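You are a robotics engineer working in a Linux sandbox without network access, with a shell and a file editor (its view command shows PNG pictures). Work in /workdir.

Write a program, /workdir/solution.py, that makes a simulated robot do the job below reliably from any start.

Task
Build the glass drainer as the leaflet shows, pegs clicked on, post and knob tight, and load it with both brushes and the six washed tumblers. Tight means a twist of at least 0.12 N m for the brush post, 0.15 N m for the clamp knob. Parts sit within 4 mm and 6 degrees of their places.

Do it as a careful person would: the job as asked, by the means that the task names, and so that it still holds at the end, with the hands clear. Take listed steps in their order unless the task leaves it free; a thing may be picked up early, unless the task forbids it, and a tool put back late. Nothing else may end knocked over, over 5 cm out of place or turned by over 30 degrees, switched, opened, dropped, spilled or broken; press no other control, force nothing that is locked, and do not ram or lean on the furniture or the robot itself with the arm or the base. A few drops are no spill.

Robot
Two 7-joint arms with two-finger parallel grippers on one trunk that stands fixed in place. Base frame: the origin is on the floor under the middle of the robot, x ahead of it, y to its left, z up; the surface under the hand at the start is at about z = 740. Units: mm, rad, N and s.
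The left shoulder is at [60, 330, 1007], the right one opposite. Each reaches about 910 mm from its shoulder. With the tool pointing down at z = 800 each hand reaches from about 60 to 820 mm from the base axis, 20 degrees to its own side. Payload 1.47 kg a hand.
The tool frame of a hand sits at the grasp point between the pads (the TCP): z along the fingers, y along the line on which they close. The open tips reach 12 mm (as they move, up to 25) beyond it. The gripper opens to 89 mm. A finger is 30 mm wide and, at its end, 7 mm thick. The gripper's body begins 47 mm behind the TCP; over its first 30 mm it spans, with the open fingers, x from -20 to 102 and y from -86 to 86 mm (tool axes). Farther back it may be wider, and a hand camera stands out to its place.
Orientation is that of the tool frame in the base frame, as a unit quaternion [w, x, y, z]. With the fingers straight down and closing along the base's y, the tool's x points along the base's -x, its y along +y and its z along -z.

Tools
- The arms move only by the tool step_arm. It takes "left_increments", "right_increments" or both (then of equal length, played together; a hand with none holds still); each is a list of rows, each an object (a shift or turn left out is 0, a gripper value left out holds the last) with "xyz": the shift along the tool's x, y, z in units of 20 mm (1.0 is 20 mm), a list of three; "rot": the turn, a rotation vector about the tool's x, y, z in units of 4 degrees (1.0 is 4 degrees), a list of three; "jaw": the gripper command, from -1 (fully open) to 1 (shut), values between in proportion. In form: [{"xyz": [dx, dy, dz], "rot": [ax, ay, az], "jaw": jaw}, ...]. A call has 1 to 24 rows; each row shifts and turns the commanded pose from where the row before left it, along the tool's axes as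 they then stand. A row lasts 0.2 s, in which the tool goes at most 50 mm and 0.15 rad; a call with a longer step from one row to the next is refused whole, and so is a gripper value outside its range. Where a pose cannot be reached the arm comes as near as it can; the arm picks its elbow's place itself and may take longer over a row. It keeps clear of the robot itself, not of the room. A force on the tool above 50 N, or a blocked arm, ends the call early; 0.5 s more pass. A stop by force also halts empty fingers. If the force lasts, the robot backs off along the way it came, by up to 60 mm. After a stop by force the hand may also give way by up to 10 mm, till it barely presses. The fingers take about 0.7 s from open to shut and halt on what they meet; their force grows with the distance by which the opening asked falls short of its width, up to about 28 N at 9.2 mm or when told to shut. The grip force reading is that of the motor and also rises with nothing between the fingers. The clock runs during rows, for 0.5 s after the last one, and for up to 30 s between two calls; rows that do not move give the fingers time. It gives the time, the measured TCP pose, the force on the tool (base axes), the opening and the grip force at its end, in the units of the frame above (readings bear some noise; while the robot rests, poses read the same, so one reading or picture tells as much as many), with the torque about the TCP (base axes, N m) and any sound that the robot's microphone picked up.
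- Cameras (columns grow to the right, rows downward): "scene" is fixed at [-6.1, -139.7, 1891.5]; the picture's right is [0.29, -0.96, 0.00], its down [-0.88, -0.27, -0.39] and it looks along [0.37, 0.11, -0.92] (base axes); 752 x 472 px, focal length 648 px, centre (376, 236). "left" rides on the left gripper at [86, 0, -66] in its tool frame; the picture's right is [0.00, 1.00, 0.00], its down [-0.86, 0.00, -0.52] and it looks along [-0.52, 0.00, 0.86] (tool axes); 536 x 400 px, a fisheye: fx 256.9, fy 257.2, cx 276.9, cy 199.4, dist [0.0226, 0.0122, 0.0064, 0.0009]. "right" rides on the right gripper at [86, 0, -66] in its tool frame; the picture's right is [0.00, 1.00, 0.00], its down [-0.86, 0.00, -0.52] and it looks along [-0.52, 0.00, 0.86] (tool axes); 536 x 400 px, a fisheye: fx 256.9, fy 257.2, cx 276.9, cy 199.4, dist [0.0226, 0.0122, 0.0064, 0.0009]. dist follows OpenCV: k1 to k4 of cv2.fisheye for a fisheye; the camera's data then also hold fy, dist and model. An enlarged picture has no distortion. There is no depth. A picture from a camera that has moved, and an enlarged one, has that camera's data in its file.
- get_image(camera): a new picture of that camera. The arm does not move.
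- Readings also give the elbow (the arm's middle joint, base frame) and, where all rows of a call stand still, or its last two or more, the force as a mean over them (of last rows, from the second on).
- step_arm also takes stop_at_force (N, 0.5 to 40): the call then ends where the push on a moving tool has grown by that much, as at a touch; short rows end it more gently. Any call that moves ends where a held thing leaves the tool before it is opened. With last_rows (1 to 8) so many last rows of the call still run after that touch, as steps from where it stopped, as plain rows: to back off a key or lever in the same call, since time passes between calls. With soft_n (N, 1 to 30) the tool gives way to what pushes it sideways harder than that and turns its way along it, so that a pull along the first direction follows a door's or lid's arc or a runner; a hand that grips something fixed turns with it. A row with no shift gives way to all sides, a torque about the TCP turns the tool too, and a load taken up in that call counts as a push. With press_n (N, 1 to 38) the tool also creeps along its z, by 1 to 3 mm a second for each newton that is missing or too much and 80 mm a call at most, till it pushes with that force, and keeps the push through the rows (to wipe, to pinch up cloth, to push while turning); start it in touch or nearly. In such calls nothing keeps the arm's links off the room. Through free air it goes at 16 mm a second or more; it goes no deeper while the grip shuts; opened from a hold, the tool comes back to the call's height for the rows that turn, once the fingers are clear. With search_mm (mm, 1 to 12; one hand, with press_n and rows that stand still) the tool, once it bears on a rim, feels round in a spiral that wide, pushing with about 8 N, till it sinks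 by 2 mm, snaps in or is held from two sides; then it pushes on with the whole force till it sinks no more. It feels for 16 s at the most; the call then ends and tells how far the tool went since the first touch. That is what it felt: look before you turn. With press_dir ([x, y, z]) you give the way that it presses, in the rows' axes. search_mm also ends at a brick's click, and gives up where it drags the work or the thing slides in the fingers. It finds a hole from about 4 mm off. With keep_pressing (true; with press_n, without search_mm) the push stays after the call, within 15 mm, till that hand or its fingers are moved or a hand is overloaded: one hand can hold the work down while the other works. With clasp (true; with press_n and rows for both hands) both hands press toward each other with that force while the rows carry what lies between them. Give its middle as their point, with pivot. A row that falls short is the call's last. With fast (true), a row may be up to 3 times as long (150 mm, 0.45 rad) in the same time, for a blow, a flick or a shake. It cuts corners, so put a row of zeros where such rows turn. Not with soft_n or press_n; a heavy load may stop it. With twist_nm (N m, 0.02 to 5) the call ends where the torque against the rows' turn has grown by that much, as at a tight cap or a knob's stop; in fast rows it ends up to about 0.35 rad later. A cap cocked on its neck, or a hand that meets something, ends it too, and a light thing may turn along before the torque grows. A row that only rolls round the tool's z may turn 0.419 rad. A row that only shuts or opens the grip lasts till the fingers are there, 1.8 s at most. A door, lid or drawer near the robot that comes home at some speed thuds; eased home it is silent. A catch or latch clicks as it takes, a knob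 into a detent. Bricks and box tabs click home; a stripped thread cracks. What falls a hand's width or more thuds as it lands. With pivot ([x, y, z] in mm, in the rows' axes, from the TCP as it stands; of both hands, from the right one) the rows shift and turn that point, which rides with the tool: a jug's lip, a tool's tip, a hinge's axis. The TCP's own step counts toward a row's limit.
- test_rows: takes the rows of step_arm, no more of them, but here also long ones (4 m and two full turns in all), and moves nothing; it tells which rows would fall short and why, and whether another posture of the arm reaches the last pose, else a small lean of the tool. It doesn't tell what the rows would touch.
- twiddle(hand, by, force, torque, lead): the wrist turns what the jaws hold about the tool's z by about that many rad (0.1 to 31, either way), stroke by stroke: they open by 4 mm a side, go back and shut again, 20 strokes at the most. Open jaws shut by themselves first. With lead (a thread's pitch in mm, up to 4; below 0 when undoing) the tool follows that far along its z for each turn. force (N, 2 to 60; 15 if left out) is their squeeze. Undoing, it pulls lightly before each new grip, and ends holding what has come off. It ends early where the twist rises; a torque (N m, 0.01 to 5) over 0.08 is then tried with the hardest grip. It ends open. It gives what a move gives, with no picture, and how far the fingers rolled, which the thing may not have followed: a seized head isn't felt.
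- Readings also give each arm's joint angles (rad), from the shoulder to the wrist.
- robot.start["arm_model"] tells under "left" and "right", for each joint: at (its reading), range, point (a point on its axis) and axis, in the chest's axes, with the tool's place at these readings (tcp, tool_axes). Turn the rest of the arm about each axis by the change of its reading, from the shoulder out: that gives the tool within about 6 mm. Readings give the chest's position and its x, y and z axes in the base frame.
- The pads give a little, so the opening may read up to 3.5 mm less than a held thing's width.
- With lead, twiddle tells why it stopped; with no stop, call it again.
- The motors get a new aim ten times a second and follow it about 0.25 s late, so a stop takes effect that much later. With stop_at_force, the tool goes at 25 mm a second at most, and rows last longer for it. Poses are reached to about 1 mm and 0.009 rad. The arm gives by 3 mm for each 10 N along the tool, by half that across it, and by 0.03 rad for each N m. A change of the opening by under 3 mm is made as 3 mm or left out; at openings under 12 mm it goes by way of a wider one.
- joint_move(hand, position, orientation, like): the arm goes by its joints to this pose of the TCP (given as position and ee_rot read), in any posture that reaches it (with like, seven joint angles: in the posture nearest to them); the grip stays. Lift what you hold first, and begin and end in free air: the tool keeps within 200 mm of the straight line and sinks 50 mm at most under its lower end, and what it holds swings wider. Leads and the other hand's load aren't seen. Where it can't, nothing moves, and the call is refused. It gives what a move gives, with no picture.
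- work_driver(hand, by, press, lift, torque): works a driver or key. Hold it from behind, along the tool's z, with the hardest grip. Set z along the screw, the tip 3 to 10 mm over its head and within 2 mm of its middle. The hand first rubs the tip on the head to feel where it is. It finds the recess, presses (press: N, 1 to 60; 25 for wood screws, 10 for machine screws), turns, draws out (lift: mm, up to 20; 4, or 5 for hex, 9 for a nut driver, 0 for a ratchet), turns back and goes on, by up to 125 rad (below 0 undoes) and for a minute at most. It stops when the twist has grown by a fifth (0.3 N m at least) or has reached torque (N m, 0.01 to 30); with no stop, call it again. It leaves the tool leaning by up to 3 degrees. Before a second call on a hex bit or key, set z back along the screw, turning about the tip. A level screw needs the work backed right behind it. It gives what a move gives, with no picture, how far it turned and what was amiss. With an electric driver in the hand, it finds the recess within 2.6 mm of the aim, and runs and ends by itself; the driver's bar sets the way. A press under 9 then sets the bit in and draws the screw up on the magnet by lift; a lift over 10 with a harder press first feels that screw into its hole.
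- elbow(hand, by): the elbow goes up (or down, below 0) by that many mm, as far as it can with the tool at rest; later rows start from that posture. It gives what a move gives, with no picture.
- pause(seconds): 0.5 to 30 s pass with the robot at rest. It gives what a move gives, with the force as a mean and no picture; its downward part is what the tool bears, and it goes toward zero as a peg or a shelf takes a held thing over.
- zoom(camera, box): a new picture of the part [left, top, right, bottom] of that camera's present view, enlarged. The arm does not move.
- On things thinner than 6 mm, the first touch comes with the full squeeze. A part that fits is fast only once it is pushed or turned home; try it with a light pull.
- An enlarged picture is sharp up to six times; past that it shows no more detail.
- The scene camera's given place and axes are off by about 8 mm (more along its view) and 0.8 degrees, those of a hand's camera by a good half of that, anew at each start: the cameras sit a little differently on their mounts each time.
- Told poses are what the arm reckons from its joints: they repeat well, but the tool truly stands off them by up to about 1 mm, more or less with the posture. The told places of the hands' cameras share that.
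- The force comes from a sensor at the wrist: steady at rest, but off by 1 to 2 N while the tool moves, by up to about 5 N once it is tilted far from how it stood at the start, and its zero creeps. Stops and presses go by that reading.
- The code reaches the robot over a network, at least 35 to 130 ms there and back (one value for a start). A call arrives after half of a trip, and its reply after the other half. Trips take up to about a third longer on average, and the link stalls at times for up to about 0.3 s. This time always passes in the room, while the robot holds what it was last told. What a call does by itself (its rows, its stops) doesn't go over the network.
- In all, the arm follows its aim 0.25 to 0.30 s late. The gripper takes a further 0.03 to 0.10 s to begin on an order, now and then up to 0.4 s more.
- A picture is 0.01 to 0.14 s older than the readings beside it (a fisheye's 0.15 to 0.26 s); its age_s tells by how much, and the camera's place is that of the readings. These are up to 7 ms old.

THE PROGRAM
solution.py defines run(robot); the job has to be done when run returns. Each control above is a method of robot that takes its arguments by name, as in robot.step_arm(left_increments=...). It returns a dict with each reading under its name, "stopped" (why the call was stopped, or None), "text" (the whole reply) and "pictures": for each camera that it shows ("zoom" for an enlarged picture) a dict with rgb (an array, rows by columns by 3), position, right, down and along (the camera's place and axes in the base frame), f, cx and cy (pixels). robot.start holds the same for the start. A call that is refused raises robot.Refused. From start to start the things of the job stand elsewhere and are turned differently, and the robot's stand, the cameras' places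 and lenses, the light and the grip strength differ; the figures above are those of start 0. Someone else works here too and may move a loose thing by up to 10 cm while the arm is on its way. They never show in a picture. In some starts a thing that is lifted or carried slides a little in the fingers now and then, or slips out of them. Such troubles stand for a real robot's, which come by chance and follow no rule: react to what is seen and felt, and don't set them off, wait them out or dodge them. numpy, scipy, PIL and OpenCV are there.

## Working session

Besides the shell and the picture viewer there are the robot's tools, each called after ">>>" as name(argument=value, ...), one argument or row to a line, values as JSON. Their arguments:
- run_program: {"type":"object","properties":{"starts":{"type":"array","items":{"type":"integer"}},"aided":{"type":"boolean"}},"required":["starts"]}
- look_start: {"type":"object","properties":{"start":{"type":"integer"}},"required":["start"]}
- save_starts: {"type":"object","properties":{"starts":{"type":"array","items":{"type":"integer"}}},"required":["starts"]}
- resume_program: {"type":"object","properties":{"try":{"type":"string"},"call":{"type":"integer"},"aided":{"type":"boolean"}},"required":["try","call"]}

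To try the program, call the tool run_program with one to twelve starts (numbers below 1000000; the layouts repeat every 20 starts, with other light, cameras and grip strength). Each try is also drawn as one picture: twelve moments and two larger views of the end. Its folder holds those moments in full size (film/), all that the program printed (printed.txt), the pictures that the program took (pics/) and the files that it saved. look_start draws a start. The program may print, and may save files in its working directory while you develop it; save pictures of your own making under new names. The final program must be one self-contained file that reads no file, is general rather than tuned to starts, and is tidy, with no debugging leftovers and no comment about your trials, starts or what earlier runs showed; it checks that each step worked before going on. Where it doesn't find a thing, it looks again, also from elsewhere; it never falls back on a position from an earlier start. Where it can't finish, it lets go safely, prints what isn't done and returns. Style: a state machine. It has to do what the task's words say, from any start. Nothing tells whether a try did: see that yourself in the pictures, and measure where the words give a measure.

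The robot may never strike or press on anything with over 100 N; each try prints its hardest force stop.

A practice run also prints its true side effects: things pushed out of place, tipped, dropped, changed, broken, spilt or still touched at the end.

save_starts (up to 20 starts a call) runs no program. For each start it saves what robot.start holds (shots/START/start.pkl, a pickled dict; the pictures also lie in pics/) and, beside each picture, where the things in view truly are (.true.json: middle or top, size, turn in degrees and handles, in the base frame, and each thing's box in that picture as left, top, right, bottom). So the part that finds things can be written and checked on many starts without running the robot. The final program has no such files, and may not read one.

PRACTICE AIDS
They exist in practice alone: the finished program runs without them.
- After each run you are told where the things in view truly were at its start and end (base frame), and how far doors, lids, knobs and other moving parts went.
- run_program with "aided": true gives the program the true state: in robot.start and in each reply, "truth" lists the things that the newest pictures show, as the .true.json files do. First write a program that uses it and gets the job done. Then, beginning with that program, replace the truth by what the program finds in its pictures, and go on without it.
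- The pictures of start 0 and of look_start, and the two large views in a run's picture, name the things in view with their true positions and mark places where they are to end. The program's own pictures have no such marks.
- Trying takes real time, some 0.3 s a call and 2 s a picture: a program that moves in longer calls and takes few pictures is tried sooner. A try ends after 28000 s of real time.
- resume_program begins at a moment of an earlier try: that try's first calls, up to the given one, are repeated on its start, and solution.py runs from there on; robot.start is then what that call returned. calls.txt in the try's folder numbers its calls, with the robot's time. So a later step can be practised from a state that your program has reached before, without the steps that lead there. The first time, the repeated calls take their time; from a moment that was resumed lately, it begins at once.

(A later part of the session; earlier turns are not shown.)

```bash
cd /workdir; cat src/c_vision.py src/d_parts.py
```

```text
# --------------------------------------------------------------------------- pictures and outline fitting

BRIGHT = np.ones((1, 3)) / 3
DARK = -BRIGHT
DARK_OR_GREY = np.vstack([DARK, [1, 0, -0.72]])
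WARM = np.array([[0.5, 0, -0.6]])
EDGE_DIRECTIONS = 8


def tip_reach(opening):
    """How far the finger tips stand beyond the TCP; they move on links of 55 mm."""
    return np.sqrt(55.0 ** 2 - (opening / 2 - 9) ** 2) - 29.9


def hand_boxes(opening):
    """The hand as boxes in the tool frame: ranges of x, y and z."""
    half, tip = opening / 2, tip_reach(opening)
    knuckle = 52 + 0.78 * half
    finger = [((-16, 16), (half, half + 7), (tip - 40, tip)),
              ((-8, 8), (half, half + 14), (tip - 40, tip - 9)),
              ((-15, 15), (half + 1, half + 20), (tip - 50, tip - 35)),
              ((-10, 10), (half + 8, knuckle), (tip - 72, tip - 47)),
              ((-10, 10), (40, knuckle), (-88, tip - 62))]
    body = [((-24, 24), (-50, 50), (-75, -46)),
            ((-36, 36), (-50, 50), (-150, -75)),
            ((-46, 46), (-46, 46), (-200, -150)),
            ((-58, -30), (-22, 22), (-114, -76)),
            ((30, 80), (-6, 6), (-126, -80)),
            ((70, 108), (-13, 13), (-98, -60))]
    return np.array(finger + [(x, (-y[1], -y[0]), z) for x, y, z in finger] + body, float)


def box_points(box, spacing):
    """Points over the faces of a box."""
    steps = [np.linspace(low, high, 2 + int((high - low) / spacing)) for low, high in box]
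    points = np.stack(np.meshgrid(*steps), -1).reshape(-1, 3)
    return points[np.any((points == box[:, 0]) | (points == box[:, 1]), axis=1)]


def ramp(values, start, end):
    return np.clip((values - start) / (end - start), 0, 1).astype(np.float32)


def shades(rgb):
    """Warmth, greenness and lightness, all as logarithms so that the exposure drops out."""
    red, green, blue = np.moveaxis(np.log(rgb + 6), -1, 0)
    return red - blue, green - (red + blue) / 2, (red + green + blue) / 3


def cover(mask, pixels):
    cv2.fillConvexPoly(mask, cv2.convexHull(np.clip(pixels, -3000, 3000).astype(np.int32)), 1)


def camera_pose(data):
    u, _, v = np.linalg.svd(np.array([data["right"], data["down"], data["along"]], float).T)
    return Pose(data["position"], u @ v)


class Eye:
    """A hand camera: where it is told to sit on the hand, and where it has been found to sit."""

    def __init__(self, data, tool):
        self.told = self.mount = tool.inverse() @ camera_pose(data)
        self.table = None

    def learn_table(self, picture):
        """The table is the bluest large area; its colour gives this camera's cast."""
        warm, green, _ = shades(picture.rgb[picture.rgb.mean(2) > 45])
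        middle = np.percentile(warm, 10)
        for _ in range(3):
            near = np.abs(warm - middle) < 0.08
            middle = np.median(warm[near])
        self.table = middle, np.median(green[near])

    def corrected(self, x):
        return Pose(self.told.p + x[:3], self.told.R @ turn(x[3:6] * DEG))


class Picture:
    def __init__(self, data, eye, position, opening):
        self.rgb = cv2.GaussianBlur(np.asarray(data["rgb"], np.float32), (0, 0), 0.9)
        self.size = np.array(self.rgb.shape[1::-1])
        self.focal = np.array([data["f"], data.get("fy", data["f"])])
        self.centre = np.array([data["cx"], data["cy"]]) - 0.5
        self.bend = np.r_[1, data["dist"]][::-1] if data.get("model") == "fisheye" else None
        self.eye, self.opening = eye, opening
        self.tool = Pose(position, camera_pose(data).R @ eye.told.R.T)

    @property
    def camera(self):
        return self.tool @ self.eye.mount

    def project(self, q):
        """Pixels of points in the camera's frame."""
        if self.bend is None:
            return self.centre + self.focal * q[..., :2] / np.maximum(q[..., 2:], 1e-3)
        aside = np.hypot(q[..., :1], q[..., 1:2]) + 1e-9
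        angle = np.arctan2(aside, q[..., 2:])
        return self.centre + self.focal * q[..., :2] * (angle / aside * np.polyval(self.bend, angle ** 2))

    def inside(self, pixels, border=0.0):
        return np.all((pixels >= border) & (pixels <= self.size - 1 - border), axis=-1)

    @cached_property
    def hidden(self):
        """Where the own hand or the lens's border hides the scene."""
        mask = np.zeros(self.rgb.shape[:2], np.uint8)
        for box in hand_boxes(self.opening)[:11]:
            cover(mask, self.project(self.eye.mount.inverse()(box_points(box, 12))))
        if self.bend is not None:
            rows, columns = np.indices(mask.shape)
            mask |= np.hypot(columns - self.centre[0], rows - self.centre[1]) > 268
        return cv2.dilate(mask, np.ones((7, 7), np.uint8)).astype(np.float32)

    def without(self, things, border=0):
        """The same picture with these things, and so many pixels round them, left out."""
        twin, mask = copy.copy(self), np.zeros_like(self.hidden)
        for thing in things:
            points = self.camera.inverse()(thing.skin)
            if np.any(points[:, 2] > 0):
                cover(mask, self.project(points[points[:, 2] > 0]))
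        twin.hidden = np.maximum(self.hidden, cv2.dilate(mask, np.ones((2 * border + 1,) * 2)))
        return twin

    @cached_property
    def colours(self):
        """For each kind of surface, how much each pixel looks like it."""
        warm, green, light = shades(self.rgb)
        warm, green = warm - self.eye.table[0], green - self.eye.table[1]
        table = ramp(warm, 0.1, 0.05) * (1 - self.hidden)
        usual = (table * light).sum() / table.sum() if table.sum() > 500 else np.log(85.0)
        nearby = [cv2.blur(image, (91, 91)) for image in (table * (light - usual), table)]
        light = light - usual - nearby[0] / (nearby[1] + 0.02)
        thing, grey = ramp(warm, 0.06, 0.16), ramp(warm, 0.8, 0.6) * ramp(green, 0.2, 0.1)
        return {"table": table,
                "any": thing,
                "black": thing * grey * ramp(light, -0.1, -0.3),
                "dull": thing * grey * ramp(light, 0.3, 0.15),
                "white": ramp(warm, 0.2, 0.3) * grey * ramp(light, 0.2, 0.35),
                "orange": ramp(warm, 0.8, 1.1) * ramp(green, -0.35, -0.22),
                "wood": ramp(warm, 0.6, 0.8) * ramp(green, -0.35, -0.22),
                "red": ramp(warm, 0.6, 0.9) * ramp(green, -0.22, -0.35),
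                "green": thing * ramp(green, 0.1, 0.25),
                "clear": ramp(warm, 0.04, 0.1) * grey * ramp(light, -0.35, -0.2) * ramp(light, 0.55, 0.4)}

    @cached_property
    def edge_maps(self):
        """For each of some directions, how clearly an edge runs that way through each pixel."""
        down, right = np.gradient(np.log(self.rgb + 20), axis=(0, 1))
        steps = [(np.abs(c * down - s * right) - np.abs(c * right + s * down)).max(-1)
                 for c, s, _ in map(heading, np.arange(EDGE_DIRECTIONS) * np.pi / EDGE_DIRECTIONS)]
        return [ramp(step, 0.012, 0.035) * (1 - self.hidden) for step in steps]

    def edge_evidence(self, points, tangents, slack):
        """For many outlines in the camera's frame: how much more than elsewhere edges run within slack of them."""
        width = 2 * round(slack * self.focal[0] / norm(points[:, 0].mean(0))) + 1
        maps = [cv2.dilate(edges, np.ones((width, width))) for edges in self.edge_maps]
        maps = np.array([edges - 0.7 * cv2.blur(edges, (31, 31)) for edges in maps]) * (1 - self.hidden)
        pixels = self.project(points)
        right, down = np.moveaxis(self.project(points + tangents) - pixels, -1, 0)
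        direction = np.round(np.arctan2(down, right) * EDGE_DIRECTIONS / np.pi).astype(int) % EDGE_DIRECTIONS
        columns, rows = np.moveaxis(np.clip(pixels + 0.5, 0, self.size - 1).astype(int), -1, 0)
        return (maps[direction, rows, columns] * self.inside(pixels)).mean(1)

    def edges(self, pixels, normals, reach, tint):
        """Along each normal: offset and strength of the best step from a tinted inside to the outside."""
        steps = np.arange(-reach - 1, reach + 1.01, 0.5)
        colours = sample(self.rgb, pixels[:, None] + normals[:, None] * steps[:, None])
        change, steps = colours[:, :-2] - colours[:, 2:], steps[1:-1]
        strength = edge_strength(change, tint)
        peak = np.zeros_like(strength, bool)
        peak[:, 1:-1] = (strength[:, 1:-1] >= strength[:, :-2]) & (strength[:, 1:-1] > strength[:, 2:])
        best = np.argmax((peak * strength * np.exp(-0.5 * (steps / reach) ** 2))[:, 1:-1], axis=1) + 1
        rows = np.arange(len(best))
        before, at, after = (strength[rows, best + i] for i in (-1, 0, 1))
        offsets = steps[best] + 0.25 * np.clip((before - after) / np.minimum(before - 2 * at + after, -1e-6), -1, 1)
        return offsets, at * peak[rows, best]


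def edge_strength(change, tint):
    return np.linalg.norm(change, axis=-1) / 2 if tint is None else (change @ tint.T).max(-1, initial=0)


def sample(image, pixels):
    if not pixels.size:
        return np.zeros(pixels.shape[:-1] + image.shape[2:])
    grid = np.clip(pixels, -5, 5000).astype(np.float32).reshape(len(pixels), -1, 2)
    values = cv2.remap(image, grid, None, cv2.INTER_LINEAR, borderMode=cv2.BORDER_REPLICATE)
    return values.reshape(pixels.shape[:-1] + image.shape[2:])


def segments(*parts):
    """Points and tangents on straight edges, each given as start, end and number of points."""
    points = [np.add(a, np.outer((np.arange(n) + 0.5) / n, np.subtract(b, a))) for a, b, n in parts]
    tangents = [np.tile(unit(np.subtract(b, a)), (n, 1)) for a, b, n in parts]
    return np.vstack(points), np.vstack(tangents)


def rectangle(length, width, z, spacing):
    corners = np.array([[1, 1, 0], [-1, 1, 0], [-1, -1, 0], [1, -1, 0]]) * [length / 2, width / 2, 0] + z * Z
    sides = zip(corners, np.roll(corners, -1, axis=0))
    return segments(*[(a + 2 * unit(b - a), b - 2 * unit(b - a), int(norm(b - a) / spacing)) for a, b in sides])


def circle(centre, radius, count=36):
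    """Anticlockwise seen from above; a radius below 0 gives the edge of a hole."""
    angles = 2 * np.pi * (np.arange(count) + 0.5) / count
    spokes = np.outer(np.cos(angles), X) + np.outer(np.sin(angles), Y)
    return centre + abs(radius) * spokes, np.sign(radius) * spokes[:, [1, 0, 2]] * [-1, 1, 0]


def joined(*outlines):
    return tuple(np.concatenate(part) for part in zip(*outlines))


def finger_outline(opening):
    points, tangents = segments(((7.4, 13.9, -25), (7.4, 13.9, -11), 5), ((15.6, 6.9, -10), (15.6, 6.9, -4), 4),
                                ((13.6, 6.2, 0), (13.6, 2.8, 0), 5), ((10, 0, -1), (-10, 0, -1), 8),
                                ((-15, 0, -6), (-15, 0, -32), 10))
    points = points + [0, opening / 2, tip_reach(opening)]
    return joined((points, tangents), (points * [1, -1, 1], tangents * [-1, 1, -1]))


class Sight:
    """One thing in one picture.

    place(x) gives the thing's pose in the camera's frame for the unknowns x; outline(eye) gives the points and
    tangents of its edges as seen from eye, in its own frame, with the thing on the left of each tangent.
    """

    def __init__(self, picture, place, outline, tint, hidden=None):
        self.picture, self.place, self.outline, self.tint, self.hidden = picture, place, outline, tint, hidden

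    def trace(self, x, border):
        """The outline's points that are in view, with their pixels and outward normals."""
        pose = self.place(x)
        points, tangents = self.outline(pose.inverse().p)
        pixels = self.picture.project(pose(points))
        along = unit(self.picture.project(pose(points + 0.01 * tangents)) - pixels)
        seen = self.picture.inside(pixels, border) & (pose(points)[:, 2] > 10)
        if self.hidden is not None:
            seen &= sample(self.hidden, pixels) < 0.01
        return points[seen], pixels[seen], np.c_[-along[:, 1], along[:, 0]][seen]

    def contrast(self, x, shifts):
        """How much edge lies under the outline when the thing is shifted (camera's axes)."""
        points, _, normals = self.trace(x, 4)
        pixels = self.picture.project(self.place(x)(points) + shifts[:, None])
        change = sample(self.picture.rgb, pixels - normals) - sample(self.picture.rgb, pixels + normals)
        return np.minimum(edge_strength(change, self.tint), 10).sum(1)

    def match(self, x, reach):
        """Looks for the edges near x; returns their weights and a function for the misses (px) at any x."""
        points, pixels, normals = self.trace(x, reach + 2)
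        if not len(points):
            return np.zeros(0), lambda x: np.zeros(0)
        offsets, strength = self.picture.edges(pixels, normals, reach, self.tint)
        found = (pixels * normals).sum(1) + offsets
        weights = np.clip((strength - 1) / 3, 0, 1)
        return weights, lambda x: (self.picture.project(self.place(x)(points)) * normals).sum(1) - found

    def support(self, x, within=1.2):
        """The share of the outline that lies on an edge."""
        weights, misses = self.match(x, 2 * within)
        return float(np.mean((weights > 0.25) & (np.abs(misses(x)) < within))) if len(weights) > 5 else 0.0


def fit(x, sights, reaches, spread, expected=None):
    """Moves the unknowns x until the outlines lie on edges; spread tells how far each may be from expected."""
    x = np.array(x, float)
    expected = x.copy() if expected is None else np.asarray(expected, float)
    stiffness = (1.5 / np.asarray(spread, float)) ** 2 * np.ones(len(x))
    for reach in reaches:
        weights, functions = zip(*[sight.match(x, reach) for sight in sights])
        weights = np.concatenate(weights)
        misses = [np.concatenate([function(x + step) for function in functions])
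                  for step in np.vstack([np.zeros(len(x)), 1e-3 * np.eye(len(x))])]
        J, step = (np.array(misses[1:]) - misses[0]).T / 1e-3, np.zeros(len(x))
        for scale in np.geomspace(reach, max(0.5, reach / 6), 8):
            weighted = J.T * weights / (1 + ((misses[0] + J @ step) / scale) ** 2)
            slope = weighted @ misses[0] + stiffness * (x - expected)
            step = -np.linalg.solve(weighted @ J + np.diag(stiffness), slope)
        x += step
    return x


# --------------------------------------------------------------------------- shapes and parts

FLOOR = 10.8
STUDS = np.array([[-125.1 + 82.05 * i, side * 43.0, FLOOR] for side in (1, -1) for i in range(3)])
RINGS = np.array([[124.7, side * 54.3, FLOOR] for side in (1, -1)])
THREAD = np.array([124.7, 0, FLOOR])
SPREAD, LET_GO = 22.0, 14.0


class Solid:
    """A solid of revolution about z, given by (radius, height) from the bottom up."""

    MARGIN = 130

    def __init__(self, *profile):
        self.profile = np.array(profile, float)
        self.radii, self.heights = self.profile.T + [[0], [1e-6]] * np.arange(len(profile))
        self.length = self.heights[-1]

    def radius(self, height):
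        return np.interp(height, self.heights, self.radii, left=0, right=0)

    @cached_property
    def distances(self):
        """Signed distances over radius and height, every half millimetre."""
        radius, height = np.meshgrid(np.arange(0, self.radii.max() + self.MARGIN, 0.5),
                                     np.arange(-self.MARGIN, self.length + self.MARGIN, 0.5), indexing="ij")
        inside = radius < self.radius(height)
        return (ndimage.distance_transform_edt(~inside) - ndimage.distance_transform_edt(inside)) / 2

    def distance(self, points):
        cells = np.hypot(points[..., 0], points[..., 1]), points[..., 2] + self.MARGIN
        return self.distances[tuple(np.clip(2 * cell + 0.5, 0, size - 1).astype(int)
                                    for cell, size in zip(cells, self.distances.shape))]

    @cached_property
    def skin(self):
        heights = np.unique(np.r_[self.heights, np.arange(self.heights[0], self.length, 12.0)])
        return np.vstack([circle(height * Z, self.radius(height), 12)[0] for height in heights])

    def outline(self, eye):
        """The rims and flanks that graze the sight lines from the eye."""
        parts = []
        for radius, height in self.profile:
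            points, tangents = circle(height * Z, radius, int(np.clip(2 * radius, 12, 40)))
            parts.append((points, tangents * np.sign(eye[2] - height)))
        out, away = unit(flat(eye)), max(norm(flat(eye)), 1e-6)
        for (r0, h0), (r1, h1) in zip(self.profile, self.profile[1:]):
            cosine = (r0 + (r1 - r0) * (eye[2] - h0) / (h1 - h0)) / away if h1 - h0 > 3 else 1
            for sense in (1, -1) if abs(cosine) < 1 else ():
                spoke = cosine * out + sense * np.sqrt(1 - cosine ** 2) * cross(Z, out)
                ends = [r0 * spoke + h0 * Z, r1 * spoke + h1 * Z][::sense]
                parts.append(segments((*ends, 1 + int((h1 - h0) / 4))))
        points, tangents = joined(*parts)
        probes = points[:, None] + unit(points - eye)[:, None] * np.sinh(np.linspace(-5, 5, 90))[:, None] * 1.5
        buried = np.hypot(probes[..., 0], probes[..., 1]) < self.radius(probes[..., 2]) - 0.05
        return points[~buried.any(1)], tangents[~buried.any(1)]

    def sketch(self, middles, axes):
        """For many poses in a camera's frame: a few points and tangents on the flanks and the end rims."""
        middles, axes = np.float32(middles)[:, None], np.float32(axes)[:, None]
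        side = np.float32(unit(cross(axes, middles)))
        frames = np.concatenate([side, cross(axes, side), axes], axis=1)
        heights = np.tile(np.linspace(0.1, 0.9, 5) * self.length, 2)
        flanks = np.outer(self.radius(heights) * np.repeat([1, -1], 5), X) + np.outer(heights, Z), np.tile(Z, (10, 1))
        ends = [circle(height * Z, radius, max(3, int(radius / 3))) for radius, height in self.profile[[0, -1]]]
        points, tangents = joined(flanks, *ends)
        return middles + np.float32(points - self.length / 2 * Z) @ frames, np.float32(tangents) @ frames

    def depth(self, axes):
        """How far its lowest point is under its middle."""
        return (self.radii * np.hypot(*axes.T[:2])[:, None] - (self.heights - self.length / 2) * axes[:, 2:]).max(1)

    @property
    def inverted(self):
        return Pose(self.length * Z, turn(np.pi * Y))

    def lying(self, first, second):
        """How it rests on a level top when these two points of its profile bear."""
        (r0, h0), (r1, h1) = self.profile[[first, second]]
        dip = np.arctan2(r0 - r1, h1 - h0)
        return Pose((r0 * np.cos(dip) + h0 * np.sin(dip)) * Z, turn((np.pi / 2 + dip) * Y))


class Slab:
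    """A box with its length along x; holes are given by x and radius."""

    def __init__(self, length, width, bottom, top, holes=()):
        self.middle = (bottom + top) / 2 * Z
        self.half = np.array([length, width, top - bottom]) / 2
        self.length, self.holes = top, holes

    def distance(self, points):
        return box_distance(points, self.middle, self.half)

    @cached_property
    def skin(self):
        return box_points(np.c_[self.middle - self.half, self.middle + self.half], 12)

    def outline(self, eye):
        """Seen from above: of each side the top edge, or the bottom edge where that side faces the eye."""
        points, tangents = rectangle(*2 * self.half[:2], self.length, 6)
        facing = ((eye - points) * cross(tangents, Z)).sum(1) > 0
        points[facing] -= 2 * self.half[2] * Z
        parts = [(points, tangents)]
        for x, radius in self.holes:
            centre = x * X + self.length * Z
            points, tangents = circle(centre, -radius, 24)
            near = (points - centre) @ unit(flat(eye - centre)) > 0.3 * radius
            parts.append((points[near], tangents[near]))
        return joined(*parts)


def box_distance(points, middle, half):
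    beyond = np.abs(points - middle) - half
    return np.linalg.norm(np.maximum(beyond, 0), axis=-1) + np.minimum(beyond.max(-1), 0)


class TrayShape(Slab):
    """Its x points to the brush end."""

    def covers(self, points):
        return np.all(np.abs(points[..., :2]) < self.half[:2], axis=-1)

    def distance(self, points):
        outer = super().distance(points)
        hollow = box_distance(points, (FLOOR + 50) * Z, [self.half[0] - 8, self.half[1] - 8, 50])
        studs = box_distance(points[..., None, :], np.vstack([STUDS, THREAD]), [4, 4, 13]).min(-1)
        return np.minimum(np.maximum(outer, -hollow), studs)

    def outline(self, eye):
        points, tangents = rectangle(*2 * self.half[:2], self.length, 9)
        far = ((eye - points) * cross(tangents, Z)).sum(1) < 0
        return points[far], tangents[far]


class Tent:
    """The leaflet: its bottom edge runs along x, and it leans back toward y."""

    FRONT, RIDGE, BACK = np.array([[0, -97.5, 0], [0, 47.5, 260], [0, 97.5, 0]])
    HALF = 210 * X
    length = RIDGE[2]
    skin = np.linspace(np.linspace([FRONT, BACK] - HALF, [FRONT, BACK] + HALF, 12),
                       np.linspace([RIDGE] - HALF, [RIDGE] + HALF, 12), 8).reshape(-1, 3)

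    def distance(self, points):
        front = (points - self.RIDGE) @ unit(cross(X, self.RIDGE - self.FRONT))
        back = (points - self.RIDGE) @ unit(cross(self.RIDGE - self.BACK, X))
        return np.max([front, back, np.abs(points[..., 0]) - self.HALF[0], points[..., 2] - self.length], axis=0)

    def outline(self, eye):
        left, right, rise = self.FRONT - self.HALF, self.FRONT + self.HALF, (self.RIDGE - self.FRONT) / 2
        return segments((left + rise, left, 10), (left, right, 30), (right, right + rise, 10))


class Grip:
    """The fingers across a part's axis, pitched from straight down that axis, with the tips bite mm past it."""

    def __init__(self, width, height, bite, pitch, spread=SPREAD):
        R = downward(0, pitch)
        self.width, self.bite, self.pitch, self.opening = width, bite, pitch, min(width + spread, FULL_OPENING)
        self.play, self.risk = 3.5, 0
        self.pose = Pose(height * Z + (bite - tip_reach(width)) * R[:, 2], R)


class Snatch(Grip):
    """A last resort for a lying part: a grip that is lifted and swung about the vertical. Any hold will do."""

    def __init__(self, width, height, pitch, rest, lift, angle):
        super().__init__(width, height, 15, pitch * DEG)
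        up = rest.R[2]
        self.pose = Pose(height * Z + lift * up, turn(angle * up)) @ self.pose.shifted(-height * Z)
        self.play, self.risk = width - 3, 120


def both_ways(degrees):
    return sorted({sign * angle * DEG for angle in degrees for sign in (1, -1)}, key=abs)


def grips(width, low, bite, *degrees):
    """Grips that leave the part free below the height low."""
    return [Grip(width, low + bite * max(np.cos(pitch), 0) + 15 * abs(np.sin(pitch)), bite, pitch)
            for pitch in both_ways(degrees)]


def across(width, height, *degrees):
    """Grips at that height which serve to turn a lying part round, or to get it out of a corner."""
    return [Grip(width, height, 10 if width < 45 else 15, pitch, 12) for pitch in both_ways(degrees)]


class Kind:
    """A kind of thing.

    It is found by its colour (on the painted part of its shape) and by edges of its tint, in one of its rests.
    It is fitted with the tool pitched by tilt at most, and stands up by itself when let go at up to lean.
    """

    def __init__(self, name, shape, colour, tint, painted=None, rests=(), grips=(), tilt=0, lean=0):
        self.name, self.shape, self.colour, self.tint, self.painted = name, shape, colour, tint, painted or shape
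        self.rests, self.grips, self.tilt, self.lean = [Pose(), *rests], grips, tilt * DEG, lean * DEG
        self.spins = [Pose(R=turn(angle * DEG * Z)) for angle in range(0, 360, 15 if isinstance(shape, Solid) else 180)]


HANDLE = ((4.4, 66), (10.7, 75), (10.7, 84), (15.4, 84), (15.4, 86.7), (8.7, 86.7), (8.7, 120), (7, 121.2))
PEG_SHAPE = Solid((20.9, 0), (20.9, 3), (6.8, 14), (6.8, 54), (4.8, 57))
PEG_LYING = PEG_SHAPE.lying(1, 3)
POST_SHAPE = Solid((13.8, 0), (13.8, 3), (10, 11), (10, 104.7), (3.9, 104.7), (3.9, 123.8))
BRUSH_SHAPE = Solid((10.4, 0), (10.4, 44.7), (2, 44.7), (2, 66), *HANDLE)
CUP_SHAPE = Solid((20.9, 0), (20.9, 21))
KNOB_SHAPE = Solid((15, 0), (15.5, 1), (15.5, 16.2), (12.9, 18.6))
TUMBLER_SHAPE = Solid((29.4, 0), (23.6, 80.5), (22, 82))
TUMBLER_LYING = TUMBLER_SHAPE.lying(0, 1)

TRAY = Kind("tray", TrayShape(339.6, 183.7, 0, 18), "white", BRIGHT)
LEAFLET = Kind("leaflet", Tent(), "any", BRIGHT, painted=Slab(420, 195, -2, 2))
BLOCK = Kind("block", Slab(175.5, 52, 0, 40), "wood", None)
RIM = Kind("piece of the tray's rim", Slab(36, 7, 0, 18), "white", None)
RING = Kind("piece of a ring on the tray", Slab(14, 3, 10, 14), "white", None)
RAIL = Kind("rail", Slab(12, 50, -13, 0), "wood", None)
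PEG = Kind("peg", PEG_SHAPE, "black", DARK_OR_GREY, rests=[PEG_LYING], tilt=26, lean=23,
           grips=grips(13.8, 17, 7, 0, 12, 25, 70, 78, 85, 95, 105)
           + across(41.8, 1.5, 120, 135, 150, 165)
           + [Snatch(40, 1.5, 154, PEG_LYING, 7, angle) for angle in both_ways((18, 33, 48))]
           + [Snatch(60, 28, 154, PEG_LYING, 7, angle) for angle in both_ways((70, 90, 110))]
           + [Snatch(width, 36, 154, PEG_LYING, 7, angle * DEG) for width, angle in ((26, -150), (14, 180), (26, 150))])
CUP = Kind("cup", CUP_SHAPE, "orange", WARM, rests=[CUP_SHAPE.lying(0, 1)],
           grips=grips(41.7, 10, 12, 0, 15, 30, 45, 60) + across(41.7, 10, 90, 120), tilt=46)
POST = Kind("post", POST_SHAPE, "any", None, rests=[POST_SHAPE.lying(1, 3)],
            grips=grips(19.6, 75, 15, 0, 15, 30, 60, 75, 90, 120), tilt=8)
PLATE = Kind("plate", Slab(147.5, 37.5, 0, 6.5, ((-54, 12), (54, 12))), "dull", DARK_OR_GREY, rests=[Pose(13 * Z)],
             grips=grips(38, -4, 8, 0, 12, 24, 36), tilt=37)
KNOB = Kind("knob", KNOB_SHAPE, "black", DARK_OR_GREY, rests=[KNOB_SHAPE.lying(1, 2)],
            grips=grips(32, 4, 12, 0, 15, 30, 45, 60) + across(32, 9, 90, 120), tilt=8)
BRUSH = Kind("brush", BRUSH_SHAPE, "red", None, painted=Solid(*HANDLE), rests=[BRUSH_SHAPE.lying(0, 6)],
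             grips=grips(17.4, 92, 15, 0, 15, 30, 45, 60, 75, 90) + across(30.8, 85, 90, 115, 135), tilt=76)
GREEN, CLEAR = (Kind(colour + " tumbler", TUMBLER_SHAPE, colour, None, tilt=61,
                     rests=[TUMBLER_SHAPE.inverted, TUMBLER_LYING],
                     grips=grips(50.5, 55, 15, 0, 15, 30, 45, 60) + across(56, 20, 120, 135, 150)
                     + [grip for height in range(12, 80, 10) for grip in across(60 - height / 7, height, 75, 90)]
                     + [Snatch(82, 40.5, 92, TUMBLER_LYING, 18, angle) for angle in both_ways([90])])
                for colour in ("green", "clear"))
```

```bash
cd /workdir; cat src/e_finding.py src/f_calibration.py src/g_scene.py
```

```text
# --------------------------------------------------------------------------- finding things

class Thing:
    def __init__(self, kind, pose, score=0.0, support=0.0):
        self.kind, self.pose, self.score, self.support = kind, pose, score, support

    @property
    def middle(self):
        return self.pose(self.kind.shape.length / 2 * Z)

    @property
    def upright(self):
        return self.pose.axis[2] > 0.9

    @property
    def skin(self):
        return self.pose(self.kind.shape.skin)

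    @property
    def bounds(self):
        return self.skin.min(0) - 2, self.skin.max(0) + 6

    def distance(self, points):
        return self.kind.shape.distance((points - self.pose.p) @ self.pose.R)


ON_TOP, ASKEW = (20, 20, 0.01, 0.01, 0.01, 15), (20, 20, 3, 5, 5, 15)


def fit_pose(kind, pose, pictures, error=8.0, freedom=ON_TOP, frame=None, riders=()):
    """Lays the outline on the pictures' edges, from a pose that is off by up to error (mm); gives pose and support.

    The thing is shifted along the frame's first two axes and turned about the third. The freedom tells how far it may
    go along and about each of the three (mm, degrees). Riders are parts that are fixed to it: kind, place and picture.
    """
    frame = frame or Pose(pose(kind.shape.length / 2 * Z))
    local = frame.inverse() @ pose

    def nudged(x):
        return frame @ Pose(x[:3], turn(x[3:] * DEG)) @ local

    sights, scales = [], []
    for part, place, picture in [(kind, Pose(), picture) for picture in pictures] + list(riders):
        points, tangents = part.shape.outline((pose @ place).inverse()(picture.camera.p))
        sight = Sight(picture, lambda x, camera=picture.camera.inverse(): camera @ nudged(x),
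                      lambda eye, outline=(place(points), tangents @ place.R.T): outline, part.tint, picture.hidden)
        points = sight.trace(np.zeros(6), 4)[0]
        if len(points) > 10:
            sights.append(sight)
            scales.append(picture.focal[0] / np.linalg.norm(pose(points) - picture.camera.p, axis=1).min())
    if not sights:
        return pose, 0.0
    span = np.linspace(-error, error, 2 * min(12, int(error * max(scales) / 1.3) + 1) + 1)
    shifts = np.stack(np.meshgrid(span, span, [0]), -1).reshape(-1, 3)
    lever = np.hypot(*local(kind.shape.skin).T[:2]).max()
    symmetric = isinstance(kind.shape, Solid) and abs(local.axis[2]) > 0.99
    angles = np.zeros(1) if symmetric else np.linspace(-error, error, len(span) // 2 | 1) / lever / DEG
    moves = shifts @ frame.R.T
    contrast = np.array([sum(scale ** 2 * sight.contrast(np.r_[np.zeros(5), angle], moves @ sight.picture.camera.R)
                             for sight, scale in zip(sights, scales)) for angle in angles])
    contrast *= 1 - 0.05 * ((shifts ** 2).sum(1) + (angles[:, None] * DEG * lever) ** 2) / error ** 2
    angle, shift = np.unravel_index(contrast.argmax(), contrast.shape)
    x = fit(np.r_[shifts[shift], 0, 0, angles[angle]], sights, np.geomspace(max(3.0, 3 * max(scales)), 2.0, 4),
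            freedom, np.zeros(6))
    supports = [sight.support(x, max(1.2, 0.8 * scale)) for sight, scale in zip(sights, scales)]
    return nudged(x), float(np.average(supports, weights=np.square(scales)))


def trawl(kind, pictures, spots):
    """Tries a round part's outline in every attitude over the spots, follows up the best leads, gives the best fit."""
    shape, chance = kind.shape, np.random.default_rng(0)

    def evidence(middles, axes, slack):
        sketches = (shape.sketch(picture.camera.inverse()(middles), axes @ picture.camera.R) for picture in pictures)
        return sum(picture.edge_evidence(*sketch, slack) for picture, sketch in zip(pictures, sketches))

    def follow(middle, axis):
        for slack in (5, 4, 3, 3, 2, 2, 1):
            middles = middle + slack * chance.normal(size=(1500, 3)) * [0.8, 0.8, 0.5]
            axes = unit(axis + 1.6 * slack / max(shape.length, 50) * chance.normal(size=(1500, 3)))
            best = np.argsort(-evidence(middles, axes, slack))[:12]
            middle, axis = middles[best].mean(0), unit(axes[best].mean(0))
        return middle, axis

    def fitted(middle, axis, error):
        pose = Pose(middle - axis * shape.length / 2, turn(bearing(axis) * Z) @ turn(np.arccos(axis[2]) * Y))
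        return fit_pose(kind, pose, pictures, error, ASKEW)

    axes = np.array([np.sqrt(1 - z * z) * heading(2.4 * i) + z * Z for i, z in enumerate(np.linspace(1, -1, 120))])
    middles = (spots[:, None] + np.outer(shape.depth(axes) + 3, Z)).reshape(-1, 3)
    axes = np.tile(axes, (len(spots), 1))
    batches = np.array_split(np.arange(len(axes)), 6)
    scores = np.concatenate([evidence(middles[batch], axes[batch], 5) for batch in batches])
    leads = []
    for _ in range(10):
        best = scores.argmax()
        leads += [fitted(middles[best], axes[best], 9), fitted(*follow(middles[best], axes[best]), 3)]
        apart = np.linalg.norm(middles - middles[best], axis=1) + 40 * np.linalg.norm(axes - axes[best], axis=1)
        scores[apart < 30] = -np.inf
    pose, support = fit_pose(kind, max(leads, key=lambda lead: lead[1])[0], pictures, 3, ASKEW)
    return Thing(kind, pose, 0.6, support)


def correlate(layers, stencils, yaws):
    """For each yaw: the sum over the layers of their correlation with the turned stencils."""
    (rows, columns), size = layers[0].shape, len(stencils[0])
    shape, middle = [fft.next_fast_len(n + size, True) for n in (rows, columns)], size // 2
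    spectra = fft.rfft2(np.float32(layers), shape)
    for yaw in yaws:
        turning = cv2.getRotationMatrix2D((middle, middle), yaw / DEG + 180, 1)
        turned = np.float32([cv2.warpAffine(stencil, turning, (size, size)) for stencil in stencils])
        padded = fft.irfft2((spectra * fft.rfft2(turned, shape)).sum(0), shape)
        yield padded[middle:middle + rows, middle:middle + columns]


class Chart:
    """A grid over the table on which the pictures vote for colours, level by level."""

    LEVELS = 0, 5, 10, 15, 20, 30, 40, 50, 60, 75, 85, 100, 115

    def __init__(self, pictures, table, low, high, step):
        self.pictures, self.step, self.allowed = pictures, step, True
        self.cells = np.stack(np.meshgrid(np.arange(low[0], high[0], step), np.arange(low[1], high[1], step), [table],
                                          indexing="ij"), -1)[:, :, 0]
        self.views, self.tallies = {}, {}

    def view(self, height):
        if height not in self.views:
            self.views[height] = []
            for picture in self.pictures:
                rays = self.cells + height * Z - picture.camera.p
                pixels = picture.project(rays @ picture.camera.R).astype(np.float32)
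                nearness = 400 * rays[..., 2] / (rays ** 2).sum(-1)
                weight = picture.inside(pixels) * (1 - sample(picture.hidden, pixels)) * nearness ** 2
                self.views[height].append((picture, pixels, weight.astype(np.float32)))
        return self.views[height]

    def votes(self, colour, height):
        if (colour, height) not in self.tallies:
            view = self.view(height)
            total = sum(weight * sample(picture.colours[colour], pixels) for picture, pixels, weight in view)
            self.tallies[colour, height] = total / (sum(weight for _, _, weight in view) + 0.01)
        return self.tallies[colour, height] * self.allowed

    def stencils(self, kind, rest, skin):
        """For some levels: weights that count the colour inside the thing, and against it in a band around it."""
        low, high = skin[:, 2].min(), skin[:, 2].max()
        shares = (0.12, 0.37, 0.63, 0.88) if isinstance(kind.shape, Solid) else (0.3, 0.9)
        heights = sorted({min(self.LEVELS, key=lambda z: abs(low + share * (high - low) - z)) for share in shares})
        count = int((np.hypot(*skin.T[:2]).max() + 14) / self.step)
        span = self.step * np.arange(-count, count + 1)
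        points = np.stack(np.meshgrid(span, span, heights, indexing="ij"), -1)
        distance = kind.painted.distance((points - rest.p) @ rest.R)
        inside, band = ramp(distance, 1, -2), ramp(distance, 2, 5) * ramp(distance, 13, 9)
        return dict(zip(heights, np.moveaxis(inside / inside.sum() - 0.7 * band / band.sum(), -1, 0)))

    def candidates(self, kind, rest, count):
        """The best places for a thing that rests in this way."""
        skin = rest(kind.painted.skin)
        stencils = self.stencils(kind, rest, skin)
        whole = np.pi if isinstance(kind.painted, Slab) else 2 * np.pi * (abs(rest.axis[2]) < 0.99)
        yaws = np.linspace(0, whole, 1 + int(whole * np.hypot(*skin.T[:2]).max() / 12), endpoint=False)
        layers = [self.votes(kind.colour, height) for height in stencils]
        scores = np.array(list(correlate(layers, list(stencils.values()), yaws)))
        best = scores.max(0)
        peaks = np.argwhere((best == ndimage.maximum_filter(best, int(28 / self.step) | 1)) & (best > 0.15))
        return [Thing(kind, Pose(self.cells[i, j], turn(yaws[scores[:, i, j].argmax()] * Z)) @ rest, best[i, j])
                for i, j in sorted(peaks, key=lambda cell: -best[tuple(cell)])[:count]]

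    def table_border(self):
        """The corners of the table's outline, anticlockwise."""
        labels, _ = ndimage.label(ndimage.binary_opening(self.votes("table", 0) > 0.6, iterations=2))
        cells = np.argwhere((labels > 0) & (np.bincount(labels.ravel())[labels] > (80 / self.step) ** 2))
        return self.cells[tuple(cv2.convexHull(cells)[:, 0].T)]


# --------------------------------------------------------------------------- calibration

def finger_sight(picture, mount):
    outline = finger_outline(picture.opening)
    return Sight(picture, lambda x: mount(x).inverse(), lambda eye: outline, DARK)


def rough_mount(pictures):
    """The camera's shift on the hand that puts the fingers' outline on the most edges."""
    span = np.arange(-16, 16.1, 1.0)
    shifts = np.stack(np.meshgrid(span, span, 1.25 * span[::2], indexing="ij"), -1).reshape(-1, 3)
    score = np.zeros(len(shifts))
    for picture in pictures:
        told = picture.eye.told
        points, _, normals = finger_sight(picture, lambda x: told).trace(None, 0)
        pixels = picture.project(told.inverse()(points) - shifts[:, None])
        shade = np.log(picture.rgb.mean(2) + 5)
        contrast = sample(shade, pixels + 3 * normals) - sample(shade, pixels - 3 * normals)
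        score += np.clip(contrast, -0.6, 0.6).sum(1)
    return told.R @ shifts[np.argmax(score)]


def calibrate(pictures, tray):
    """Finds how one camera sits from its pictures of the fingers and the tray; returns the tray's pose and the fit."""
    eye = pictures[0].eye

    def tray_at(x):
        return Pose(tray.p + x[6:9], turn(x[9] * DEG * Z) @ tray.R)

    fingers = [finger_sight(picture, eye.corrected) for picture in pictures]
    rims = [Sight(picture, lambda x, tool=picture.tool: (tool @ eye.corrected(x)).inverse() @ tray_at(x),
                  TRAY.shape.outline, BRIGHT) for picture in pictures]
    spread = [8, 8, 8, 0.7, 0.7, 0.7, 30, 30, 30, 10]
    x = fit(np.r_[rough_mount(pictures), np.zeros(7)], fingers, (5, 3), [8, 8, 8] + [0.02] * 7)
    x = fit(x, rims, (24, 16, 10), [0.01] * 3 + [0.3] * 3 + spread[6:])
    x = fit(x, fingers + rims, (8, 5, 3, 2.5), spread, np.zeros(10))
    eye.mount = eye.corrected(x)
    return tray_at(x), min(np.mean([sight.support(x) for sight in sights]) for sights in (fingers, rims))


# --------------------------------------------------------------------------- what stands on the table

TABLE_LOW, TABLE_HIGH = (130, -700), (1060, 700)
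POST_SHOULDER = THREAD + 105.5 * Z
HOLES = [Pose([x, 0, PLATE.shape.length - 84]) for x, _ in PLATE.shape.holes]
ON_TRAY = (1.5, 1.5, 0.5, 0.01, 0.01, 0.4)
SURE = 0.55


class Slot:
    """A place in the drainer.

    The part goes down into it by depth. It has found the slot if it bears no higher than catch, and has just missed it
    if it bears no higher than lip. A filled slot is fast if its part is clicked on or clamped, and doubted if its part
    was not seen there.
    """

    def __init__(self, kind, place, depth, catch, lip):
        self.kind, self.place, self.depth, self.catch, self.lip = kind, place, depth, catch, lip
        self.filled = self.fast = self.doubted = False


def leaflet_steps():
    """The slots in the tray's frame, in the order of the leaflet."""
    plate = Pose(POST_SHOULDER, turn(np.pi / 2 * Z))
    return ([Slot(PEG, Pose(stud), 13, 11, 20) for stud in STUDS]
            + [Slot(CUP, Pose(ring), 4, 3.2, 10) for ring in RINGS]
            + [Slot(POST, Pose(THREAD), 15, 11, 22), Slot(PLATE, plate, 20, 6, 26),
               Slot(KNOB, Pose(POST_SHOULDER + PLATE.shape.length * Z), 13, 11.5, 20)]
            + [Slot(BRUSH, plate @ hole, 84, 8, 90) for hole in HOLES]
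            + [Slot(GREEN if stud[1] > 0 else CLEAR, Pose(stud), 57, 6, 14) for stud in STUDS])


def half_turned(pose):
    return pose @ Pose(R=turn(np.pi * Z))


def ring_support(tray, pictures):
    outline = joined(*[circle(level(ring, 14), radius) for ring in RINGS for radius in (25.7, 22.7)])
    return sum(Sight(picture, lambda x: picture.camera.inverse() @ tray, lambda eye: outline, None,
                     picture.hidden).support(None) for picture in pictures)


def stands_on(thing, other):
    if {thing.kind.shape, other.kind.shape} == {TUMBLER_SHAPE, PEG_SHAPE} and thing.upright and other.upright:
        return False
    return other.distance(level(thing.middle, other.pose.p[2]) + np.outer(np.arange(-20, 130, 4), Z)).min() < 3


def candidates_in(chart, wanted, freedom):
    things = [thing for kind, count in wanted.items() if count for rest in kind.rests
              for thing in chart.candidates(kind, rest, count + 3) if thing.score > 0.25]
    for thing in things:
        error = 12 if thing.kind is PLATE else 8
        thing.pose, thing.support = fit_pose(thing.kind, thing.pose, chart.pictures, error, freedom)
    return things


def sift(candidates, wanted, known):
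    """The best candidates that do not stand in one another; wanted gives the number for each kind."""
    found = []
    for thing in sorted(candidates, key=lambda thing: -thing.score * thing.support):
        if (thing.support > 0.3 and thing.score * thing.support > 0.16
                and sum(other.kind is thing.kind for other in found) < wanted[thing.kind]
                and not any(stands_on(thing, other) or stands_on(other, thing) for other in known + found)):
            found.append(thing)
    return found


class Scene:
    """What is known of the table, the drainer and the loose parts; phantoms are finds that a close look has refuted."""

    def __init__(self, table):
        self.table, self.border = table, None
        self.tray = self.leaflet = None
        self.blocks, self.rails, self.loose, self.phantoms = [], [], [], []
        self.slots = leaflet_steps()

    def seat(self, slot):
        return self.tray.pose @ slot.place

    @property
    def fitted(self):
        return [Thing(slot.kind, self.seat(slot)) for slot in self.slots if slot.filled]

    @property
    def next_slot(self):
        return next((slot for slot in self.slots if not slot.filled), None)

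    @property
    def slack(self):
        """The slots whose parts are screwed on but not tight."""
        return [slot for slot in self.slots_for(POST, KNOB) if slot.filled and not slot.fast]

    @property
    def wanted(self):
        return Counter(slot.kind for slot in self.slots if not slot.filled)

    @property
    def tidy(self):
        """Whether all the parts that are still wanted have been found, and well away from the tray."""
        return sum(not self.by_tray(thing) for thing in self.loose) == sum(self.wanted.values())

    def slots_for(self, *kinds):
        return [slot for slot in self.slots if slot.kind in kinds]

    @property
    def things(self):
        return [*filter(None, (self.tray, self.leaflet)), *self.blocks, *self.rails, *self.loose, *self.fitted]

    def obstacles(self, slot):
        """The loose things that take up some of the slot's room."""
        part = Thing(slot.kind, self.seat(slot))
        return [thing for thing in self.loose if part.distance(thing.skin).min() < 1]

    def inset(self, points):
        """How far within the table's border the points lie."""
        inward = unit(cross(Z, np.roll(self.border, -1, axis=0) - self.border))
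        return (points @ inward.T - (self.border * inward).sum(1)).min(-1)

    def ground(self, point):
        return self.table + FLOOR * (self.tray.kind.shape.covers(self.tray.pose.inverse()(point)))

    def settled(self, kind, pose):
        """The thing as it comes to rest on the table when it is let go in this pose."""
        side = bearing(pose.R[:, 0] if kind is PLATE else pose.axis)
        rest = kind.rests[0 if pose.axis[2] > 0.8 else -1]
        return Thing(kind, Pose(level(pose.p, self.table), turn(side * Z)) @ rest)

    def spot_tray(self, pictures):
        found = Chart(pictures, self.table, TABLE_LOW, TABLE_HIGH, 8).candidates(TRAY, Pose(), 1)
        if not found:
            raise Setback("the tray is not in sight")
        return found[0].pose

    def adopt_tray(self, pose, pictures):
        """Takes the tray's pose, with its x toward the end that has the rings."""
        self.tray = Thing(TRAY, max(pose, half_turned(pose), key=lambda end: ring_support(end, pictures)))
        self.table = pose.p[2]

    def track_tray(self, pictures, errors=(3, 15)):
        """Brings the tray's pose up to date; tells whether it was seen near its last place."""
        fast = [slot for slot in self.slots_for(PEG, PLATE) if slot.fast]
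        rims = [picture.without(self.fitted + self.loose) for picture in pictures]
        others = [Thing(slot.kind, self.seat(slot)) for slot in self.slots if slot.filled and slot not in fast]
        views = [picture.without(others) for picture in pictures]
        riders = [(slot.kind, slot.place, view) for slot in fast for view in views]
        for error in errors:
            pose, support = fit_pose(TRAY, self.tray.pose.at_height(self.table), rims, error, ON_TRAY, riders=riders)
            if support > 0.6:
                self.tray.pose = pose
                return True
        return False

    def refind_tray(self, pictures):
        if not self.track_tray(pictures):
            pose = self.spot_tray(pictures)
            self.tray.pose = max(pose, half_turned(pose), key=lambda end: end.R[:, 0] @ self.tray.pose.R[:, 0])
            if not self.track_tray(pictures, (20,)):
                raise Setback("the tray's outline is not to be made out")

    def find_leaflet(self, pictures):
        chart = Chart(pictures, self.table, TABLE_LOW, TABLE_HIGH, 8)
        self.border = chart.table_border()
        covered = chart.votes("table", 0) < 0.1
        chart.allowed = covered & (self.inset(chart.cells) > 0) & (self.tray.distance(chart.cells) > 10)
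        found = chart.candidates(LEAFLET, Pose(), 3)
        for thing in found:
            facing = thing.pose if thing.pose.R[:, 1] @ thing.pose.p > 0 else half_turned(thing.pose)
            thing.pose, thing.support = fit_pose(LEAFLET, facing, pictures, 20)
        if not any(thing.support > 0.4 for thing in found):
            raise Setback("the leaflet is not in sight")
        self.leaflet = max(found, key=lambda thing: thing.support)

    def open_ground(self, points):
        """Whether the points lie on the table and not under or behind the leaflet."""
        local = self.leaflet.pose.inverse()(points)
        return (self.inset(points) > 0) & ((np.abs(local[..., 0]) > Tent.HALF[0]) | (local[..., 1] < Tent.FRONT[1]))

    def search(self, pictures, wanted, known, low=TABLE_LOW, high=TABLE_HIGH, step=4):
        """Finds loose things on the table and then, as far as their colour sets them off, on the tray's floor."""
        pictures, found = [picture.without([self.leaflet] + known) for picture in pictures], []
        for rise in (0, FLOOR):
            chart = Chart(pictures, self.table + rise, low, high, step)
            chart.allowed = self.open_ground(chart.cells) & (self.ground(chart.cells) == self.table + rise)
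            missing = {kind: count - sum(thing.kind is kind for thing in found) for kind, count in wanted.items()
                       if not rise or kind not in (BLOCK, POST, CLEAR)}
            candidates = list(filter(self.credible, candidates_in(chart, missing, ASKEW if rise else ON_TOP)))
            blocks = sift([thing for thing in candidates if thing.kind is BLOCK], missing, known)
            posts = self.posts_in(blocks, pictures) if missing.get(POST) else []
            missing[POST] = missing.get(POST, 0) - len(posts)
            found += blocks + posts + sift([thing for thing in candidates if thing.kind is not BLOCK], missing,
                                           known + found + blocks)
        return found

    def by_tray(self, thing):
        return self.tray.distance(level(thing.middle, self.table)) < 30

    def credible(self, thing):
        refuted = any(other.kind is thing.kind and norm(other.middle - thing.middle) < 15 for other in self.phantoms)
        return not refuted and (thing.support > SURE or not self.by_tray(thing))

    def strays(self, pictures, found):
        """Parts that have fallen on the drainer: into the next slot, or anywhere to hang or lean in any way."""
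        slot = self.next_slot
        pose, support = fit_pose(slot.kind, self.seat(slot).shifted(slot.catch / 2 * Z), pictures, 4, ASKEW)
        in_slot = support > SURE and norm(flat(pose.p - self.seat(slot).p)) < 4
        strays = [Thing(slot.kind, pose, 1.0, support)] if in_slot else []
        spots = self.tray.pose(np.mgrid[-184:185:8, -104:105:8, FLOOR:FLOOR + 1].reshape(3, -1).T)
        walls = [(RIM, rectangle(*2 * TRAY.shape.half[:2] - 7, 0, 30))]
        walls += [(RING, circle(flat(ring), 24.2, 12)) for ring in RINGS]
        rims = [Thing(piece, self.tray.pose @ Pose(point, turn(bearing(tangent) * Z)))
                for piece, wall in walls for point, tangent in zip(*wall)]
        for kind in (self.wanted - Counter(thing.kind for thing in found) | Counter([slot.kind])).elements():
            if isinstance(kind.shape, Solid):
                known = self.fitted + found + strays
                stray = trawl(kind, [picture.without(known + rims, 2) for picture in pictures], spots)
                strays += [stray] if stray.support > SURE else []
        return list(filter(self.credible, strays))

    def posts_in(self, blocks, pictures):
        fits = [fit_pose(POST, block.pose @ Pose([x, 0, 5.6]), pictures, 3) for block in blocks for x in (-60, 0, 60)]
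        posts = [Thing(POST, pose, 1.0, support) for pose, support in fits if support > 0.42]
        return sorted(filter(self.credible, posts), key=lambda post: -post.support)[:1]

    def take_stock(self, pictures, close=()):
        """Finds afresh all that is not yet in the drainer; close are pictures of the drainer from nearby."""
        if not self.leaflet:
            self.find_leaflet(pictures)
        doubted = [slot for slot in self.slots if slot.doubted]
        for slot in doubted:
            slot.filled = False
        found = self.search([*pictures, *close], {BLOCK: 1, **self.wanted}, self.fitted)
        self.blocks = [thing for thing in found if thing.kind is BLOCK] or self.blocks
        self.loose = [thing for thing in found if thing.kind is not BLOCK]
        if close and self.next_slot:
            self.loose = sift(self.loose + self.strays([*close, *pictures[2:4]], found), self.wanted, [])
        for slot in doubted:
            seat = self.seat(slot).p
            seated = [thing for thing in self.loose if thing.kind is slot.kind and norm(thing.pose.p - seat) < 4]
            self.loose = [thing for thing in self.loose if thing not in seated]
            slot.filled = bool(seated) or sum(thing.kind is slot.kind for thing in self.loose) < self.wanted[slot.kind]
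            slot.doubted = slot.filled and not seated
        for thing in self.loose:
            self.note_rails(thing)

    def note_rails(self, thing):
        if thing.kind is PLATE and thing.pose.p[2] > self.ground(thing.pose.p) + 6:
            self.rails = [Thing(RAIL, thing.pose @ Pose(x * X)) for x in (-27.5, 27.5)]

    def note_plate(self, pose):
        """The plate is clamped in this pose; the brushes go where its holes really are."""
        plate, *brushes = self.slots_for(PLATE, BRUSH)
        plate.place, plate.fast = self.tray.pose.inverse() @ pose, True
        for slot, hole in zip(brushes, HOLES):
            slot.place = plate.place @ hole
```

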